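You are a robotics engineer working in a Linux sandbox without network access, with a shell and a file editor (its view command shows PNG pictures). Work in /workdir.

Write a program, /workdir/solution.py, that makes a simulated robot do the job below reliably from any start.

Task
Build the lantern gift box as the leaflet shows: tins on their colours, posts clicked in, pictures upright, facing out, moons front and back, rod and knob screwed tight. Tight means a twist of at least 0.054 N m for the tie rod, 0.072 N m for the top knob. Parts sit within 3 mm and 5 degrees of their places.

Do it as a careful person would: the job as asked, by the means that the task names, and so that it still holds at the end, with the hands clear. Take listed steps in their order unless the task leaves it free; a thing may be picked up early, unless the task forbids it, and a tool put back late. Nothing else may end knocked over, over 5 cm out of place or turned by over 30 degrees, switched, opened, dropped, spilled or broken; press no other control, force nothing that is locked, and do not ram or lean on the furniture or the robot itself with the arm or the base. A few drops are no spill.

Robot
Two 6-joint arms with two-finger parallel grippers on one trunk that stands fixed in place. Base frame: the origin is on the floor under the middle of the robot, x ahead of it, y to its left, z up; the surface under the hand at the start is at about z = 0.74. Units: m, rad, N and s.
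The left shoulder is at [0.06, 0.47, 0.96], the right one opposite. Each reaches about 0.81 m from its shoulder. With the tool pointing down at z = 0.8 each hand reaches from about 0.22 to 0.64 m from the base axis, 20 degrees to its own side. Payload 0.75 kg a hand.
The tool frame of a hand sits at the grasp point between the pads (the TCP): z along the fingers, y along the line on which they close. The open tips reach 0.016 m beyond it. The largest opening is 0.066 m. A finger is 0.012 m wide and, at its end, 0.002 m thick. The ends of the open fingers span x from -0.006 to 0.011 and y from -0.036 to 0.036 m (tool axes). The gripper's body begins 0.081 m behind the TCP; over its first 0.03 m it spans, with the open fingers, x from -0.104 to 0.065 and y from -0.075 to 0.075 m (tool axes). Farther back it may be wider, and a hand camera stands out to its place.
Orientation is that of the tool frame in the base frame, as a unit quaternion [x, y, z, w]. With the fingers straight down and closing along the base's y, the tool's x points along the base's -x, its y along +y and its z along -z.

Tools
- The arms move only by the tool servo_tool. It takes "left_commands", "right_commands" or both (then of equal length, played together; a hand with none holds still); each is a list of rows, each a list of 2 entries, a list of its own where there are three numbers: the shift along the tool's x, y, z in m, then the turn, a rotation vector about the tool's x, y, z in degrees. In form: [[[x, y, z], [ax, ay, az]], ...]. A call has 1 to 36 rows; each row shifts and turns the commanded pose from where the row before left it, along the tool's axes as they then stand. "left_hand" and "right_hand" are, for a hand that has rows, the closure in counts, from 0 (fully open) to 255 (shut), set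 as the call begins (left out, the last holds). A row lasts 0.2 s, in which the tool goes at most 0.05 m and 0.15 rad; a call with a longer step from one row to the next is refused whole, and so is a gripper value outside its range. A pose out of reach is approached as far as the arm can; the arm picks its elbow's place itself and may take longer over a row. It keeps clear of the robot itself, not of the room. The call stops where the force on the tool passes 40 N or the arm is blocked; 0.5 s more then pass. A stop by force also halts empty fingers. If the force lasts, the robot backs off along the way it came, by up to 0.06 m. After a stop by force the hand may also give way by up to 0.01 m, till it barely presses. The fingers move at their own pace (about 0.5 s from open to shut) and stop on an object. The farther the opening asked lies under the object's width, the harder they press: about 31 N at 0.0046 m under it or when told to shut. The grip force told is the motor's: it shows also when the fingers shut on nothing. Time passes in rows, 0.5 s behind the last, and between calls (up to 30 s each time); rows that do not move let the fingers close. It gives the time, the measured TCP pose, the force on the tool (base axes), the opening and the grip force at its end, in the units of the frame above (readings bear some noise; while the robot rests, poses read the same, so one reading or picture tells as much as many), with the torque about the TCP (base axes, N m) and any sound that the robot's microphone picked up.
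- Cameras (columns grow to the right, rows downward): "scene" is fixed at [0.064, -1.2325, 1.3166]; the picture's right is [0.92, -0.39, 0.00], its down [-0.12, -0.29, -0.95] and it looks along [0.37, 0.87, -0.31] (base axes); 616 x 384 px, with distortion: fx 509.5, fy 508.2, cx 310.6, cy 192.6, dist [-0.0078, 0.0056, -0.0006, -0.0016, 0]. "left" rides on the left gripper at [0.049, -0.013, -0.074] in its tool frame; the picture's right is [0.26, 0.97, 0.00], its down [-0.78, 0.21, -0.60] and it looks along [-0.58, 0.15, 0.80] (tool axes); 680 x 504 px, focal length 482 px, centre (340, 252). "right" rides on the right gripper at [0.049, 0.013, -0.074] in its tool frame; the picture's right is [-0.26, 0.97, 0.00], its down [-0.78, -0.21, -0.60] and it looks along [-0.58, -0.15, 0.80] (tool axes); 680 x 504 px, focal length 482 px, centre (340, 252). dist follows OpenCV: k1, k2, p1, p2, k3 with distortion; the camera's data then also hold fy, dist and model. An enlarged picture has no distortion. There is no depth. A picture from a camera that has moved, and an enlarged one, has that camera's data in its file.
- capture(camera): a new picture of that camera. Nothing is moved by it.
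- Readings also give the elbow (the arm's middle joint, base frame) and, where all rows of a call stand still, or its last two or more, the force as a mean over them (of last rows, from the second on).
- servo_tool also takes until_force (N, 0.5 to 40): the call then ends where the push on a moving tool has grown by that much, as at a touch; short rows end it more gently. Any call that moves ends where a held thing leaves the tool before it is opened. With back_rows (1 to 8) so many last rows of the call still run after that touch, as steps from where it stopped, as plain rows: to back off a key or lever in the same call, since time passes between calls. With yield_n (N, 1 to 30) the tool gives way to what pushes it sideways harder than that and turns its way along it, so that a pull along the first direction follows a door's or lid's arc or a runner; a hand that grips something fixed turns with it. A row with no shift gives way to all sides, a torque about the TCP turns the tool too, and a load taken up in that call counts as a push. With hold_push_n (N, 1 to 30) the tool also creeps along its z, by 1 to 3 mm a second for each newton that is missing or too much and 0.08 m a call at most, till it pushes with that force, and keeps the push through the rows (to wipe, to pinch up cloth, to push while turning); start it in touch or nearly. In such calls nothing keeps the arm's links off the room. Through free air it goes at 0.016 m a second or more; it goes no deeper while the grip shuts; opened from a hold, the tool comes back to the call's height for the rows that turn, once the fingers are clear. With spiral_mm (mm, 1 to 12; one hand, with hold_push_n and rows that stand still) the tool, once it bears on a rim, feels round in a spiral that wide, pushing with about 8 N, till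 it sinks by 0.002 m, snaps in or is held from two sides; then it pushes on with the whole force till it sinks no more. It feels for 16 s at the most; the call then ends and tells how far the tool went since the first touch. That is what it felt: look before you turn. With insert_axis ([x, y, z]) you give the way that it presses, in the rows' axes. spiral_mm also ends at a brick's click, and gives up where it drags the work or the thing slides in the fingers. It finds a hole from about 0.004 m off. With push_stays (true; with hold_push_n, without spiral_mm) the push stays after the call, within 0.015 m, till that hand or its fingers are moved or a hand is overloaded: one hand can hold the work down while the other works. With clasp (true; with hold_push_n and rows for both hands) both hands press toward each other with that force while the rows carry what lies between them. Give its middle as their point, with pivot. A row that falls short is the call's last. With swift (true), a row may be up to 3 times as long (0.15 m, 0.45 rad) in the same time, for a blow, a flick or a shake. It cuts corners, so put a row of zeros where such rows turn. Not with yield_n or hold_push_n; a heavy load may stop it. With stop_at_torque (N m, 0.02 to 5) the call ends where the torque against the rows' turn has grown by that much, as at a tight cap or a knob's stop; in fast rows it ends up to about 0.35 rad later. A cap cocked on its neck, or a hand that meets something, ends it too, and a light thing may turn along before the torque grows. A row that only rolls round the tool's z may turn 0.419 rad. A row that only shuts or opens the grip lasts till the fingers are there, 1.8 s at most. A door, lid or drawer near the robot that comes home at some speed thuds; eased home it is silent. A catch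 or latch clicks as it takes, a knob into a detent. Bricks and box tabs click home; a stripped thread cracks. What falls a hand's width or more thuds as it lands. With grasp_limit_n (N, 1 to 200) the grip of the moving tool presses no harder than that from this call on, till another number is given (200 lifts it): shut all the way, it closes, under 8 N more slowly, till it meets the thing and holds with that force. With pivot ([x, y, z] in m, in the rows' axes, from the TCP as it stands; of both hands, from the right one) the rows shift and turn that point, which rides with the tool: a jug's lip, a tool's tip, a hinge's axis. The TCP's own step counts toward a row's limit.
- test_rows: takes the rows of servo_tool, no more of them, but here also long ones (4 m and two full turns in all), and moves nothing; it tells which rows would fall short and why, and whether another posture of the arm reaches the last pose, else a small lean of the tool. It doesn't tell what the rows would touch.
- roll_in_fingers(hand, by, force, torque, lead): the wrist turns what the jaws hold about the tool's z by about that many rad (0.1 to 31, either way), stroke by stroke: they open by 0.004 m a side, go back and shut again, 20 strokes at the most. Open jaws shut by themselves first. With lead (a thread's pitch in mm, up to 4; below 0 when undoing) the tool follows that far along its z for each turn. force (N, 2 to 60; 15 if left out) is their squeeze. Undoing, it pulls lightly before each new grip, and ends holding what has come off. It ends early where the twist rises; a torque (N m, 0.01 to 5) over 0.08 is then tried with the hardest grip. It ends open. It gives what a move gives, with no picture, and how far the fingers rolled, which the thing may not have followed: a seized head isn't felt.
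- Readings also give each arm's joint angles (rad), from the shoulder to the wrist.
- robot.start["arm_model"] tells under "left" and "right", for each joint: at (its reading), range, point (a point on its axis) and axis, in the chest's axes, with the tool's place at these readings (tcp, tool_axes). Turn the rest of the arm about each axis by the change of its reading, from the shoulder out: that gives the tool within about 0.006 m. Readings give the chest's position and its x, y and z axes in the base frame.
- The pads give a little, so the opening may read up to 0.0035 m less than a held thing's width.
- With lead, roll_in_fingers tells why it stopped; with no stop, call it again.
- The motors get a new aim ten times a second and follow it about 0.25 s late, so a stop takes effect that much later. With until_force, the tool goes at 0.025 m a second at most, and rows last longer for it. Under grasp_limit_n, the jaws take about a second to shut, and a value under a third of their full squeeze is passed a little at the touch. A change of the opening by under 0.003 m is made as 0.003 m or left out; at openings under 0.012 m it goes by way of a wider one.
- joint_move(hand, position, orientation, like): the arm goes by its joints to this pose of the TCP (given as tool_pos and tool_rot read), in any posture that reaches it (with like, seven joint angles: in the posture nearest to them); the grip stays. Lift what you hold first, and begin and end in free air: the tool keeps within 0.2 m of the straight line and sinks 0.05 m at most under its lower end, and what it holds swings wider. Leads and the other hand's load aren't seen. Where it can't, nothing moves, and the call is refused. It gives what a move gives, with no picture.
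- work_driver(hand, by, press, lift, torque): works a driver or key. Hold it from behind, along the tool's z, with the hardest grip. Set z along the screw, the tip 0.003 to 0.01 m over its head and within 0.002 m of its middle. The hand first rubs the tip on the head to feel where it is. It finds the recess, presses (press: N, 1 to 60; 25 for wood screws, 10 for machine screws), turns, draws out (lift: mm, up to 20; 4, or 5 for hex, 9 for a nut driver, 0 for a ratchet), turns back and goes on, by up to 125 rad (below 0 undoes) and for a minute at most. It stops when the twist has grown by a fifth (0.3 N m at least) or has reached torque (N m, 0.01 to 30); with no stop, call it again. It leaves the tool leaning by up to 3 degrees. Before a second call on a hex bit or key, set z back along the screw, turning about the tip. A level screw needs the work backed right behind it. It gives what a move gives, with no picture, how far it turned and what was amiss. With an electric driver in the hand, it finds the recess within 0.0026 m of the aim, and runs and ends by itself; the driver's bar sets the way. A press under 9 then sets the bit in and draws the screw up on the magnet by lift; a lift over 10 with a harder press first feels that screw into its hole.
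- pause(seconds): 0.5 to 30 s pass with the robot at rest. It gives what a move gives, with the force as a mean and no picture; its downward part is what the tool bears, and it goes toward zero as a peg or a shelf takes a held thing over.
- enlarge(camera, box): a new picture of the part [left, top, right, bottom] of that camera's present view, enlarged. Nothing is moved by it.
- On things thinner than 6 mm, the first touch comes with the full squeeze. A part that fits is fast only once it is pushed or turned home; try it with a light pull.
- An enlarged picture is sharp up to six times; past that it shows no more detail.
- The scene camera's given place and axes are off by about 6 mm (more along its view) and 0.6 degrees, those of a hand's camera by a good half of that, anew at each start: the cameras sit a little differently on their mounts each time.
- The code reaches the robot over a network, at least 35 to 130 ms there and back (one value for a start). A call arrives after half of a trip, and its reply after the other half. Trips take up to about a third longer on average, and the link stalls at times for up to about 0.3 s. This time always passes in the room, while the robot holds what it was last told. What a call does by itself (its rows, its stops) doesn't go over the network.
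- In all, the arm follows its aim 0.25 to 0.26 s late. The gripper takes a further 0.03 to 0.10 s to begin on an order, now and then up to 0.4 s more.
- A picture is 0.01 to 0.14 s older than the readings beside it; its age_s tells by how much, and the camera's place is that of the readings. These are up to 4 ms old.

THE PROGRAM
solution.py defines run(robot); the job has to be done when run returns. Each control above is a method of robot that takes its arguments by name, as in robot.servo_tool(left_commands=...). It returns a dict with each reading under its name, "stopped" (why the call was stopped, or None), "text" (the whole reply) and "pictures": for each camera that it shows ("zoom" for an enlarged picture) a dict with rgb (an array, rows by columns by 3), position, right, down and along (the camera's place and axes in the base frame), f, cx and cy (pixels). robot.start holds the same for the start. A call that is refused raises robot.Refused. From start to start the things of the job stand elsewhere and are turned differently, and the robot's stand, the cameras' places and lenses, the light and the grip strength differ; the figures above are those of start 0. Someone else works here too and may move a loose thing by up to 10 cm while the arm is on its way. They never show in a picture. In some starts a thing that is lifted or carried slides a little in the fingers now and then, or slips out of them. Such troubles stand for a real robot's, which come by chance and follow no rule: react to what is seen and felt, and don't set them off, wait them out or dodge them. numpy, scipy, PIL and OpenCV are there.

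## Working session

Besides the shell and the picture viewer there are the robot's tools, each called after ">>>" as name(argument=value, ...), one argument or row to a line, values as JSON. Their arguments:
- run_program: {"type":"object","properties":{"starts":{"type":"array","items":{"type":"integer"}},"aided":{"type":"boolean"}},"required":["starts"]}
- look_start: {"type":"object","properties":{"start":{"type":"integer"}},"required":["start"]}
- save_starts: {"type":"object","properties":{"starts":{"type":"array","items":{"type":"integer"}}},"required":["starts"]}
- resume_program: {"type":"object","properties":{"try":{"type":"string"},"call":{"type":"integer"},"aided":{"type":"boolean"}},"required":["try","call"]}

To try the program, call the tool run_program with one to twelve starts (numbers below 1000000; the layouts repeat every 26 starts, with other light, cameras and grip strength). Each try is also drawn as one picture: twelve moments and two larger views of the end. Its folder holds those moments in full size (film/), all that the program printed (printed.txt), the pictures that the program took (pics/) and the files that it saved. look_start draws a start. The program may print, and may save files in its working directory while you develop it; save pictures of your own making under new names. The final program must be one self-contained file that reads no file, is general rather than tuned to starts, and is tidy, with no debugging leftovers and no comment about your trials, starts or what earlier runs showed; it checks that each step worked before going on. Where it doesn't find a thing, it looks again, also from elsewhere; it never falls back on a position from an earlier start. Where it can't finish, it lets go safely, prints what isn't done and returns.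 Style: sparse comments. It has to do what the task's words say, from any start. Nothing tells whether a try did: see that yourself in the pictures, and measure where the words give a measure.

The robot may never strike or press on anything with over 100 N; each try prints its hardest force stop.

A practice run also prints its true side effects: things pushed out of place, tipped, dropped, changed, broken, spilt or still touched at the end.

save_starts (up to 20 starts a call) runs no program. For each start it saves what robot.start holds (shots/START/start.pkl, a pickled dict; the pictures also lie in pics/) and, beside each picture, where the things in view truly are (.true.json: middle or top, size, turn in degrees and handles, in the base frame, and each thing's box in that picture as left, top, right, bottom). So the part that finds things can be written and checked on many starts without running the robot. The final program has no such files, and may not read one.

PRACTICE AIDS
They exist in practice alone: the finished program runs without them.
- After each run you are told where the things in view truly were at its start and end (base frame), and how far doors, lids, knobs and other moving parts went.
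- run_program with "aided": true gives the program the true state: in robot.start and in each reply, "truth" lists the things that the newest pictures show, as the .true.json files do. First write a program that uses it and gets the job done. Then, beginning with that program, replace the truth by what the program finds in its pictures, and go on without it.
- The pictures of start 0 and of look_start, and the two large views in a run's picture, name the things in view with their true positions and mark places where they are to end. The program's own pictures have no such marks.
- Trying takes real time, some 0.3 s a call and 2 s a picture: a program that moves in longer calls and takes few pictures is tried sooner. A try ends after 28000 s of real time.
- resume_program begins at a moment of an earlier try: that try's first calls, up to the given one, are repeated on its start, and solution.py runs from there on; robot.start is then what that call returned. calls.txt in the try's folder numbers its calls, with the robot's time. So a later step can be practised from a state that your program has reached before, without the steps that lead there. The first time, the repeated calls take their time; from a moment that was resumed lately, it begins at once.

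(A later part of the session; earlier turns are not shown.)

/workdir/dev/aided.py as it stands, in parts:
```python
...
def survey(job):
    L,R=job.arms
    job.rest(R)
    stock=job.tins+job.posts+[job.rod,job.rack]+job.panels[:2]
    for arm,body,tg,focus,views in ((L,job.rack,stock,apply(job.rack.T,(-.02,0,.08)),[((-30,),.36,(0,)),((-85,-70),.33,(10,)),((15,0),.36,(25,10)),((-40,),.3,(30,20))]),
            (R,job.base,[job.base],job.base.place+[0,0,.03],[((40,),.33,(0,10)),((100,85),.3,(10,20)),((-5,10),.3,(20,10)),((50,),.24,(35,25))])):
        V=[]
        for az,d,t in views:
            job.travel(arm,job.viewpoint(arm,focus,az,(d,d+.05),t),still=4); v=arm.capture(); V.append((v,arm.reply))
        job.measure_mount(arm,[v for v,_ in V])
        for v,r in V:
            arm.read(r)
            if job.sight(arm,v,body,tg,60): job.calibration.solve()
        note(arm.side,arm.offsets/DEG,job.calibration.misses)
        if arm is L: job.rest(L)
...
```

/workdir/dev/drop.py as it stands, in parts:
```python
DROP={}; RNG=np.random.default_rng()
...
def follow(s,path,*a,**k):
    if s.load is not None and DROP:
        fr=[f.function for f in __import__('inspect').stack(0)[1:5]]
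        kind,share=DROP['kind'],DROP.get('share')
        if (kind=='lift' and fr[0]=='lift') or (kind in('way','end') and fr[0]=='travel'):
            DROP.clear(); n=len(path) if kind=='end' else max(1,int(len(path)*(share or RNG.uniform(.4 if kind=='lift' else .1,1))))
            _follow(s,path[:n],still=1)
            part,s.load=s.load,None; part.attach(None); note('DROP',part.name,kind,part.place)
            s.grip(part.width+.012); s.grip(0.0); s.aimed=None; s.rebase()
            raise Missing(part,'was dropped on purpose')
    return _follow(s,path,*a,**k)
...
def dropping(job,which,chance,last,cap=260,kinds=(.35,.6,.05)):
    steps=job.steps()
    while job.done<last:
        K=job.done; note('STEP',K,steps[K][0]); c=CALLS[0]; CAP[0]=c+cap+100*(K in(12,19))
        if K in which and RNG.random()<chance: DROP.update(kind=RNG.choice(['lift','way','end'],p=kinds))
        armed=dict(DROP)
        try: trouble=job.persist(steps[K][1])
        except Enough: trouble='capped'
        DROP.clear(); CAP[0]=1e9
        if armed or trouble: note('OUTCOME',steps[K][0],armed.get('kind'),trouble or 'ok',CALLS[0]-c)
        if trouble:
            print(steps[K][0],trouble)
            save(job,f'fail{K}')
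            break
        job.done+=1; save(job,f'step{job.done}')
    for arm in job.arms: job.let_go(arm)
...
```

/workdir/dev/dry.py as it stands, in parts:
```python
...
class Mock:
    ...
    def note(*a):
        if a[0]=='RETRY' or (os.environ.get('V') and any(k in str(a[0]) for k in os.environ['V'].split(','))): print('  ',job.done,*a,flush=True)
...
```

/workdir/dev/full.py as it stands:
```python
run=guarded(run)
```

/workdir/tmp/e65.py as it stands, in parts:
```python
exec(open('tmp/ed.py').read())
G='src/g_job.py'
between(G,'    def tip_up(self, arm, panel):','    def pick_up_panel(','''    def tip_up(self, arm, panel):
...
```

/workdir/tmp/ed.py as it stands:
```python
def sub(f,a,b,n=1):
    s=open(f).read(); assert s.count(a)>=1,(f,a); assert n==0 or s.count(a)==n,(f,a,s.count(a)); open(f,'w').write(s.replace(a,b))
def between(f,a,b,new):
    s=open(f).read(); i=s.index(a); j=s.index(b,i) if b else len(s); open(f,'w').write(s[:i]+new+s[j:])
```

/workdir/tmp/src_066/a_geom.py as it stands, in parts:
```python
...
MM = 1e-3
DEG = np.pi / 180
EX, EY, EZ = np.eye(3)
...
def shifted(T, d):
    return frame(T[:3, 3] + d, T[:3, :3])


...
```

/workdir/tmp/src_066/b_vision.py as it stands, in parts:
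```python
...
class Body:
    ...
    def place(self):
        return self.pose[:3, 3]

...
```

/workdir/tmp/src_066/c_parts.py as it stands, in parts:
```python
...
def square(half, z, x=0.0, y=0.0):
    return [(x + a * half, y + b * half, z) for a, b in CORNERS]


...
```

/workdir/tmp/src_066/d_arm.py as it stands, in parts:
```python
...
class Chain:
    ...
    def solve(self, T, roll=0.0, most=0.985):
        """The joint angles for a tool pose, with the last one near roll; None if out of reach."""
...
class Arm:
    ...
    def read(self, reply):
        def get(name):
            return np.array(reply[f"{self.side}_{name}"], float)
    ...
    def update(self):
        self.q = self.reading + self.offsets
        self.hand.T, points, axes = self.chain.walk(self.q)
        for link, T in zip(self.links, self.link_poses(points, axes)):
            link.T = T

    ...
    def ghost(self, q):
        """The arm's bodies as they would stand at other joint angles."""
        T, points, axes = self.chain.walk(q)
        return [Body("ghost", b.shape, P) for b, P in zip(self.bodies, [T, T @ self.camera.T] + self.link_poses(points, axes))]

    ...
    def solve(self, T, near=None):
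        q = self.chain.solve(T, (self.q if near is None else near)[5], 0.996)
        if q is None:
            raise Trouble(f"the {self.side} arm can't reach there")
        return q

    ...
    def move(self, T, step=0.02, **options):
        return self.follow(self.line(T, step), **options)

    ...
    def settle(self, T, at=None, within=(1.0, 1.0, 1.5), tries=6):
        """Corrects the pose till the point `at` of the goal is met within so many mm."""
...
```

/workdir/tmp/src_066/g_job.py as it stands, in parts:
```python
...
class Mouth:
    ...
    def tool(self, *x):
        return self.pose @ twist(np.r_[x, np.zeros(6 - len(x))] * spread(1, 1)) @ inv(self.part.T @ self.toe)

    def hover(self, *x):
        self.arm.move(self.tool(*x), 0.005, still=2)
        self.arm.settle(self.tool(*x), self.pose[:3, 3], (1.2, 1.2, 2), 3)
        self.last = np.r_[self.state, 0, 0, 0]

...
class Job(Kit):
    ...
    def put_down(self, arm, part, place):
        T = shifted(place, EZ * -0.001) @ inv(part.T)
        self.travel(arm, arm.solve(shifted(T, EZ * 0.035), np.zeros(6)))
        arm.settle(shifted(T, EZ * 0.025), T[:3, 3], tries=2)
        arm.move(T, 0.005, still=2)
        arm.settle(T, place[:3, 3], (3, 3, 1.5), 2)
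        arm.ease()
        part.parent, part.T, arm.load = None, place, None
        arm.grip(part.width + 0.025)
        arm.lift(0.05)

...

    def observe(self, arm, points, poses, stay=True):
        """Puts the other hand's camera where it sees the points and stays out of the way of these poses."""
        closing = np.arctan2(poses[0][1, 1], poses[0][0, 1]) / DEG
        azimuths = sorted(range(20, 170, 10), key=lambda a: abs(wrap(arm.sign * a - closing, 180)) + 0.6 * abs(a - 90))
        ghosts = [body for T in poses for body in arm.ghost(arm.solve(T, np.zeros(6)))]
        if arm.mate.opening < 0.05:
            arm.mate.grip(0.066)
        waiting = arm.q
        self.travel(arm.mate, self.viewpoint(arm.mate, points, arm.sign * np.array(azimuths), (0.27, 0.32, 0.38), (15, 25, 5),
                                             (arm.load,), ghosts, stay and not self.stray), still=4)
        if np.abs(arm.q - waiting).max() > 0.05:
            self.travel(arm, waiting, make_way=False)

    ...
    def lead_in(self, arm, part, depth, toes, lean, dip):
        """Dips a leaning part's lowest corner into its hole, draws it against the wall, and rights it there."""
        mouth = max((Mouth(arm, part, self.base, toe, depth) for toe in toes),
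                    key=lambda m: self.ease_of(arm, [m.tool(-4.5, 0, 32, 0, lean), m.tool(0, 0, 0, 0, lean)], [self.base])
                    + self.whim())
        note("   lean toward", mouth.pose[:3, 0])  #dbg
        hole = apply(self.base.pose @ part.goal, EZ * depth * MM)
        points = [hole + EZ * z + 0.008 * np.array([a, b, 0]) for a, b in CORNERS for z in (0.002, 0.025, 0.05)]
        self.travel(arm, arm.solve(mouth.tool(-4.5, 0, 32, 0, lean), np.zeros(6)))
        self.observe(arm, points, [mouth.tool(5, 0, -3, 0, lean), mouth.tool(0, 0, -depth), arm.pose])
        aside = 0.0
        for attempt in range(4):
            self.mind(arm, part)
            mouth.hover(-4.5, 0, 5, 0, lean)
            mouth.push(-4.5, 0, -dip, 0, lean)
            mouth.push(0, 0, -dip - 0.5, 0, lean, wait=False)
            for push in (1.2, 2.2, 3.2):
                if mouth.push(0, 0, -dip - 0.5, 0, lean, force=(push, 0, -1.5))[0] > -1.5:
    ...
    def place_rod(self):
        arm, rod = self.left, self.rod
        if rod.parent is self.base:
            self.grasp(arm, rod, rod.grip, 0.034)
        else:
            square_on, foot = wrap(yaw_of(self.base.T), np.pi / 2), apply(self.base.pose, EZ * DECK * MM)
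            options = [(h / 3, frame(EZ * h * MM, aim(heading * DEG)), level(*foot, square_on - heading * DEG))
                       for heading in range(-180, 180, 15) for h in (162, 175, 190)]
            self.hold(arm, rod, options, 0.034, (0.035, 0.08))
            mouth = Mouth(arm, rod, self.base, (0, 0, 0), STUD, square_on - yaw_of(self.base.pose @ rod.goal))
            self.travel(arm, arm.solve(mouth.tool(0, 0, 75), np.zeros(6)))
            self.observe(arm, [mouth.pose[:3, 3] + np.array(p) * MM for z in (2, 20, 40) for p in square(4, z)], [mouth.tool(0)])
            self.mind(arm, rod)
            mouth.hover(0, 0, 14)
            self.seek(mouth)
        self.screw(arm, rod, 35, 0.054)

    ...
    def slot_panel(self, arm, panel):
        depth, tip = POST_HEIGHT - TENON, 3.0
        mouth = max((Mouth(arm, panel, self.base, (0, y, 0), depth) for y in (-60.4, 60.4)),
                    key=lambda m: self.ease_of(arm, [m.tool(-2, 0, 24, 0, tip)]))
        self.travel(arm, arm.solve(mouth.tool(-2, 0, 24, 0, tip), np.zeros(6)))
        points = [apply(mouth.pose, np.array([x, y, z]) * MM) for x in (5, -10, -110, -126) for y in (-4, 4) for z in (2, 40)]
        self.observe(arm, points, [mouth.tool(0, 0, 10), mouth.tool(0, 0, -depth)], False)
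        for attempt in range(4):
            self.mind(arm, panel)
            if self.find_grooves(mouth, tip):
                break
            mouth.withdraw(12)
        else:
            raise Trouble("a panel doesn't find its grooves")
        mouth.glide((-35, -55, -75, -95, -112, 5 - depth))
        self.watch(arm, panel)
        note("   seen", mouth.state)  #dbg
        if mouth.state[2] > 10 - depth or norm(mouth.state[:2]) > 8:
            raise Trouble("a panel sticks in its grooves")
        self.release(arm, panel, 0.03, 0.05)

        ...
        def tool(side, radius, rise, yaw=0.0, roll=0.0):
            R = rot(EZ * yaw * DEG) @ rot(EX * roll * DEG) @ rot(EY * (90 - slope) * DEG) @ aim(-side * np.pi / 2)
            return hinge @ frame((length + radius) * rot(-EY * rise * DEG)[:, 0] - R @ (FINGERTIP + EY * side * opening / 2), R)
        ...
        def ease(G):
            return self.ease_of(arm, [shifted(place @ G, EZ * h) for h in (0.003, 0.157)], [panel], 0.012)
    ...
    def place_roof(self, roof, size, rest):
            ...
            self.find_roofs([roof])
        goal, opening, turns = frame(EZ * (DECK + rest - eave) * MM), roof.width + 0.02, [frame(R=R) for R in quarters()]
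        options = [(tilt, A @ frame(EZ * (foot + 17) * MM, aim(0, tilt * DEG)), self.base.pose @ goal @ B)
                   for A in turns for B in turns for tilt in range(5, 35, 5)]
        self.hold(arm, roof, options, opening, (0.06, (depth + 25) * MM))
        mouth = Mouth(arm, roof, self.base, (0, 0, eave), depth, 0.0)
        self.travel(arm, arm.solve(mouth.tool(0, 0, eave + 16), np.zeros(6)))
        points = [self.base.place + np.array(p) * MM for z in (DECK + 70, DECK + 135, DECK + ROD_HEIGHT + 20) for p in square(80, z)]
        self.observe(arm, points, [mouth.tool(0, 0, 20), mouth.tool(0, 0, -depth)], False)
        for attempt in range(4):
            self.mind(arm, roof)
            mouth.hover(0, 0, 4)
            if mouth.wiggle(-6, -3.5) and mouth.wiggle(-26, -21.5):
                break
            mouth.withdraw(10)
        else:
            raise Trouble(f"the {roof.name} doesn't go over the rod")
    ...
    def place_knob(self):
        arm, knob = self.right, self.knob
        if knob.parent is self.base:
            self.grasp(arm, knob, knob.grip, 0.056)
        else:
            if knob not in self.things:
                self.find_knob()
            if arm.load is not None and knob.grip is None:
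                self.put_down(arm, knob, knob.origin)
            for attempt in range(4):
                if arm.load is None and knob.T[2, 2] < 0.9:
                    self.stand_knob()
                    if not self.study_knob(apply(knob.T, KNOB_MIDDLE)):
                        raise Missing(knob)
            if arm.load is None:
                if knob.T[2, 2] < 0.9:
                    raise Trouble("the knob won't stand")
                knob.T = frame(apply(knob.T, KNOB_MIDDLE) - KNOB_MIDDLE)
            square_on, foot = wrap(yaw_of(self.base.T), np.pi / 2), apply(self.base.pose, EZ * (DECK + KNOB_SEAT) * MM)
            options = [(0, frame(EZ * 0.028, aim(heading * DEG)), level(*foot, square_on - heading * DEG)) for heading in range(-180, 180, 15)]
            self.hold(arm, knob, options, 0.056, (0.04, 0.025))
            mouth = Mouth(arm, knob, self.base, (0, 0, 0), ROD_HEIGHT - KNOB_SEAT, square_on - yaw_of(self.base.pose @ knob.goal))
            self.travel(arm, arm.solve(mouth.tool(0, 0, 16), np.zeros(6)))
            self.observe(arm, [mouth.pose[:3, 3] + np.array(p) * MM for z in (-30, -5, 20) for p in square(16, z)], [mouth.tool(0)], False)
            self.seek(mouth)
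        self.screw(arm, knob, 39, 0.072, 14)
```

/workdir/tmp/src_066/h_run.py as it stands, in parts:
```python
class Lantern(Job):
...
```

```bash
cd /workdir && python - <<'E'
exec(open('tmp/ed.py').read())
p='src/g_job.py'
sub(p,'''        arm.move(T, 0.005, still=2)
        arm.settle(T, place[:3, 3], (3, 3, 1.5), 2)
        arm.ease()
''','''        for height in (0.005, 0.0, 0.0):
            if arm.move(shifted(T, EZ * height), 0.004, still=2) or arm.force[2] > 10:
                break
        note("   put", (arm.pose - T)[:3, 3] / MM, arm.force)  #dbg
        arm.ease()
''',1)
sub(p,'''    def observe(self, arm, points, poses, stay=True):
        """Puts the other hand's camera where it sees the points and stays out of the way of these poses."""''','''    def observe(self, arm, points, poses, stay=True, rolls=(0,)):
        """Puts the other hand's camera where it sees the points and stays out of the way of these poses, also with the hand rolled."""''',1)
sub(p,'''        ghosts = [body for T in poses for body in arm.ghost(arm.solve(T, np.zeros(6)))]
''','''        ghosts = [body for T in poses for roll in rolls for body in arm.ghost(arm.solve(T, np.zeros(6)) + np.eye(6)[5] * roll * DEG)]
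''',1)
sub(p,'''[mouth.tool(5, 0, -3, 0, lean), mouth.tool(0, 0, -depth), arm.pose])''','''[mouth.tool(5, 0, -3, 0, lean), arm.pose, *mouth.shaft(-depth, 66)])''',1)
sub(p,'''for p in square(4, z)], [mouth.tool(0)])''','''for p in square(4, z)], mouth.shaft(-8, 70), rolls=range(0, 360, 45))''',1)
sub(p,'''[mouth.tool(0, 0, 10), mouth.tool(0, 0, -depth)], False)''','''mouth.shaft(10, -depth), False)''',1)
sub(p,'''[mouth.tool(0, 0, 20), mouth.tool(0, 0, -depth)], False)''','''mouth.shaft(20, -depth), False)''',1)
sub(p,'''for p in square(16, z)], [mouth.tool(0)], False)''','''for p in square(16, z)], mouth.shaft(-8, 25), False, range(0, 360, 45))''',1)
sub(p,'''    def hover(self, *x):
        self.arm.move''','''    def shaft(self, start, end):
        return [self.tool(0, 0, z) for z in np.linspace(start, end, int(abs(end - start) / 50) + 2)]

    def hover(self, *x):
        self.arm.move''',1)
E
cat dev/dry.py
```

```text
# kinematic dry run: python dev/dry.py LAYOUT...
import sys,os,glob,json,pickle,time,traceback
os.environ['OMP_NUM_THREADS']=os.environ['OPENBLAS_NUM_THREADS']='1'
os.makedirs('/workdir/tmp/dry%d'%os.getpid(),exist_ok=True); os.chdir('/workdir/tmp/dry%d'%os.getpid())
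exec(compile(open(os.environ.get('SOL','/workdir/solution.py')).read(),'/workdir/solution.py','exec'))
class Mock:
    class Refused(Exception): pass
    def __init__(s,n):
        s.start=pickle.load(open(f'/workdir/shots/{n}/start.pkl','rb')); s.n=n
        s.chain={k:Chain(s.start,k) for k in('left','right')}
        s.q={k:np.array(s.start[k+'_joint angles'])[JOINTS] for k in s.chain}
        s.open={k:.066 for k in s.chain}; s.time=0; s.width=0.02
        T={}
        for f in glob.glob(f'/workdir/shots/{n}/pics/*.true.json'):
            d=json.load(open(f)); d=d if isinstance(d,list) else d.get('things',d)
            for t in d: T[(t['name'],tuple(t['centre']))]=t
        s.start['truth']=list(T.values())
    def servo_tool(s,**a):
        for k in s.chain:
            if k+'_commands' in a:
                T=s.chain[k].pose(s.q[k])
                for d,r in a[k+'_commands']:
                    T=T@frame(d,rot(np.array(r)*DEG)); c=s.chain[k]
                    lim=c.limits; c.limits=lim+[-.2,.2]; q=c.solve(T,s.q[k][5],1.0); c.limits=lim
                    if q is not None: s.q[k]=q
                s.time+=.2*len(a[k+'_commands'])+.5
            if k+'_hand' in a: s.open[k]=(1-a[k+'_hand']/255)*.066 or s.width
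        r={'stopped':None,'text':'heard: snap'}
        for k,c in s.chain.items():
            T=c.pose(s.q[k]); q7=np.zeros(7); q7[JOINTS]=s.q[k]
            r.update({k+'_tool_pos':T[:3,3],k+'_tool_rot':Rotation.from_matrix(T[:3,:3]).as_quat(),k+'_joint angles':q7,k+'_wrist_force':np.zeros(3),k+'_torque':np.zeros(3),k+'_opening':s.open[k]})
        return r
FRICTION*=1e-3
Chain.strain=lambda s,q,f,at=None:np.linalg.solve(s.jacobian(q,s.pose(q)[:3,3] if at is None else at),np.r_[f*[1e-4,1e-4,5e-4],0,0,0])
save=snap=lambda *a:None
Arm.capture=lambda s,keep=False:None
Kit.confirm=Kit.seated=lambda s,*a,**k:True
Cell.watch=Cell.measure_mount=lambda s,*a,**k:1.0
Cell.sight=lambda s,*a,**k:True
Calibration.solve=lambda s:None
_grasp=Job.grasp
def grasp(s,arm,part,*a,**k):
    arm.robot.width=part.width-.0005
    return _grasp(s,arm,part,*a,**k)
Job.grasp=grasp
_slide=Job.slide
def slide(s,arms,body,*a):
    arms[0].robot.width=.017 if body is s.base else .025
    return _slide(s,arms,body,*a)
Job.slide=slide
def screw(s,arm,part,*a):
    arm.grip(part.width+.02)
    arm.roll(-2.7-arm.wound); arm.roll(2.7-arm.wound)
    arm.lift(part.shape.skin[:, 2].max() + 0.025 - part.grip[2, 3])
Job.screw=screw
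def layout(job,robot):
    g=lambda n:truths(robot,n)
    b=g('lantern base')[0]; job.base.T=level(*b['centre'][:2],.742,b['yaw']*DEG)
    posts=np.array([t['centre'] for t in g('corner post')]+[g('tie rod')[0]['centre']]); yaw=(g('tie rod')[0]['yaw']+90)*DEG
    c=np.array(g('tie rod')[0]['centre'])-rot(EZ*yaw)@(0,.104,0)
    job.rack.T=level(c[0],c[1],.74,yaw)
    for r in job.roofs:
        b=g(r.name)[0]; r.T=level(*b['centre'][:2],.749,b['yaw']*DEG)
    job.things=[job.base,job.rack,job.rod]+job.tins+job.posts+job.panels+job.roofs
    job.tins=job.tins[::-1]; job.moons=[job.panels[1],job.panels[3]]
    w=np.array(square(WELL,DECK-WELL_DEPTH))*MM; job.wells=w[[3,2,1,0]]; job.front=unit((job.wells[0]+job.wells[1])*[1,1,0])
    rng=np.random.default_rng(robot.n)
    job.knob.T=frame((job.roofs[0].place[0]-.14,job.roofs[0].place[1]-.11,.749))
def discover(job,arm,body,yaws,region,hidden=()):
    job.rest(arm.mate); m=middle_of(region,.05)
    job.look(arm,m,arm.heading(m)+np.array([0,15,-15,35,-35]),(.42,.37,.3),(0,10,20),[*hidden,*job.family(body)])
    if job.done<2: layout(job,job.left.robot)
Kit.discover=discover
def survey(job):
    layout(job,job.left.robot); job.rest(job.right)
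Kit.survey_rack=survey
Kit.orient_base=lambda s:None
Kit.find_roofs=lambda s,r:next(s.tray_views())
Kit.find_knob=lambda s:s.things.append(s.knob)
if __name__=='__main__':
  for n in map(int,sys.argv[1:]):
    r=Mock(n); t=time.time(); job=Lantern(r); N=[]
    def note(*a):
        if a[0]=='RETRY' or (os.environ.get('V') and any(k in str(a[0]) for k in os.environ['V'].split(','))): print('  ',job.done,*a,flush=True)
    try: job.build(); print(n,'done',job.done,round(r.time),round(time.time()-t),flush=True)
    except Exception as e:
        print(n,'FAIL',job.done,repr(e),[f'{f.name}:{f.lineno}' for f in traceback.extract_tb(e.__traceback__)][-5:],flush=True)
```

```bash
cd /workdir && cat build.py; mkdir -p tmp/keep && mv src tmp/keep/src && cp -r tmp/src_066 src && python build.py dev/aided.py dev/full.py && cp solution.py tmp/old.py && rm -r src && mv tmp/keep/src src && python build.py dev/aided.py dev/full.py && (SOL=/workdir/tmp/old.py V=viewpoint python dev/dry.py 3 6 12 > tmp/a.txt & V=viewpoint python dev/dry.py 3 6 12 > tmp/b.txt; wait); paste <(grep -E "viewpoint|done|RETRY|FAIL" tmp/a.txt | awk '{print $1,$2,$3,$4,$5}') <(grep -E "viewpoint|done|RETRY|FAIL" tmp/b.txt| awk '{print $1,$2,$3,$4,$5}') | awk '$1>3 || $2=="done"' | sed 's/viewpoint//g' | column -t | head -70
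```

```text
import sys,glob,re
final='final' in sys.argv
parts=[open(f).read().rstrip('\n')+'\n' for f in sorted(glob.glob('src/*.py'))]
s='\n\n'.join(parts)
if final:
    s=''.join(l for l in s.splitlines(True) if not l.rstrip().endswith('#dbg'))
else:
    s+='\n\n'+open('dev/dbg.py').read()
    for f in sys.argv[1:]: s+='\n\n'+open(f).read()
open('solution.py','w').write(s)
compile(s,'solution.py','exec')bash: column: command not found
```

```bash
cd /workdir && f(){ grep -E "viewpoint|done|RETRY|FAIL" $1 | awk '$1>3 || $2=="done"' | awk '{ if ($2=="viewpoint") printf "%s:%s%s ", $1,$3,($4=="True"?"s":""); else print "\n" $0}'; }; f tmp/a.txt; echo ======; f tmp/b.txt
```

```text
4:0.94 5:0.91 6:0.94 7:0.89 8:0.87 9:0.8 10:0.93 11:0.9 12:0.88 13:0.9 14:0.9 15:0.95 15:0.91 16:0.9 17:0.95 17:0.95 17:0.79 18:0.95 18:0.95 18:0.71 19:0.79 20:0.95 
3 done 21 792 49
4:0.9 5:0.94 6:0.94 7:0.91 8:0.86 9:0.77 10:0.93 11:0.9 12:0.89 13:0.9 14:0.95 14:0.91 15:0.9 16:0.92 17:0.95 17:0.94 17:0.78 18:0.95 18:0.94 18:0.72 19:0.77 20:0.95 
6 done 21 818 52
4:0.91 5:1.0s 6:0.94 7:0.9 8:0.86 9:0.77 10:0.93 11:0.9 12:0.89 13:0.91 14:0.95 14:0.9 15:0.92 16:0.9 17:0.95 17:0.95 17:0.78 18:0.95 18:0.95 18:0.73 19:0.81 20:0.95 
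12 done 21 791 31
======
4:0.91 5:0.9 6:0.91 7:0.89 8:0.87 9:0.76 10:0.89 11:0.89 12:0.85 13:0.9 14:0.9 15:0.95 15:0.91 16:0.9 17:0.95 17:0.95 17:0.79 18:0.95 18:0.95 18:0.71 19:0.74 20:0.95 
3 done 21 787 77
4:0.9 5:0.91 6:0.92 7:1.0s 8:0.86 9:0.77 10:0.89 11:0.89 12:0.86 13:0.9 14:0.95 14:0.91 15:0.9 16:0.94 17:0.95 17:0.94 17:0.78 18:0.95 18:0.94 18:0.72 19:0.75 20:0.95 
6 done 21 818 54
4:0.9 5:1.0s 6:0.91 7:0.9 8:0.86 9:0.77 10:0.89 11:0.89 12:0.86 13:0.91 14:0.95 14:0.9 15:0.92 16:0.9 17:0.95 17:0.95 17:0.78 18:0.95 18:0.95 18:0.73 19:0.78 20:0.95 
12 done 21 790 39
```

```bash
cd /workdir && python - <<'E'
exec(open('tmp/ed.py').read())
sub('dev/drop.py','''        if (kind=='lift' and fr[0]=='lift') or (kind in('way','end') and fr[0]=='travel'):
''','''        if kind=='late' and fr[0]=='travel': DROP['kind']='way'
        elif (kind=='lift' and fr[0]=='lift') or (kind in('way','end') and fr[0]=='travel'):
''',1)
sub('dev/drop.py','''DROP.update(kind=RNG.choice(['lift','way','end'],p=kinds))
''','''DROP.update(kind=RNG.choice(['lift','way','end'],p=kinds))
        if 13<=K<=16 and DROP.get('kind')=='way' and RNG.random()<.35: DROP['kind']='late'
''',1)
E
cat > dev/e20.py <<'E'
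@guarded
def run(robot):
    job=Lantern(robot)
    if RNG.random()<.55: dropping(job,range(13,17),0.55,17,320,(.2,.8,0))
    else: dropping(job,range(17,20),0.8,21,260,(.3,.65,.05))
E
python build.py dev/aided.py dev/res.py dev/drop.py dev/e20.py && echo built; rm -rf tmp/src_067; cp -r src tmp/src_067
```

```text
built
```

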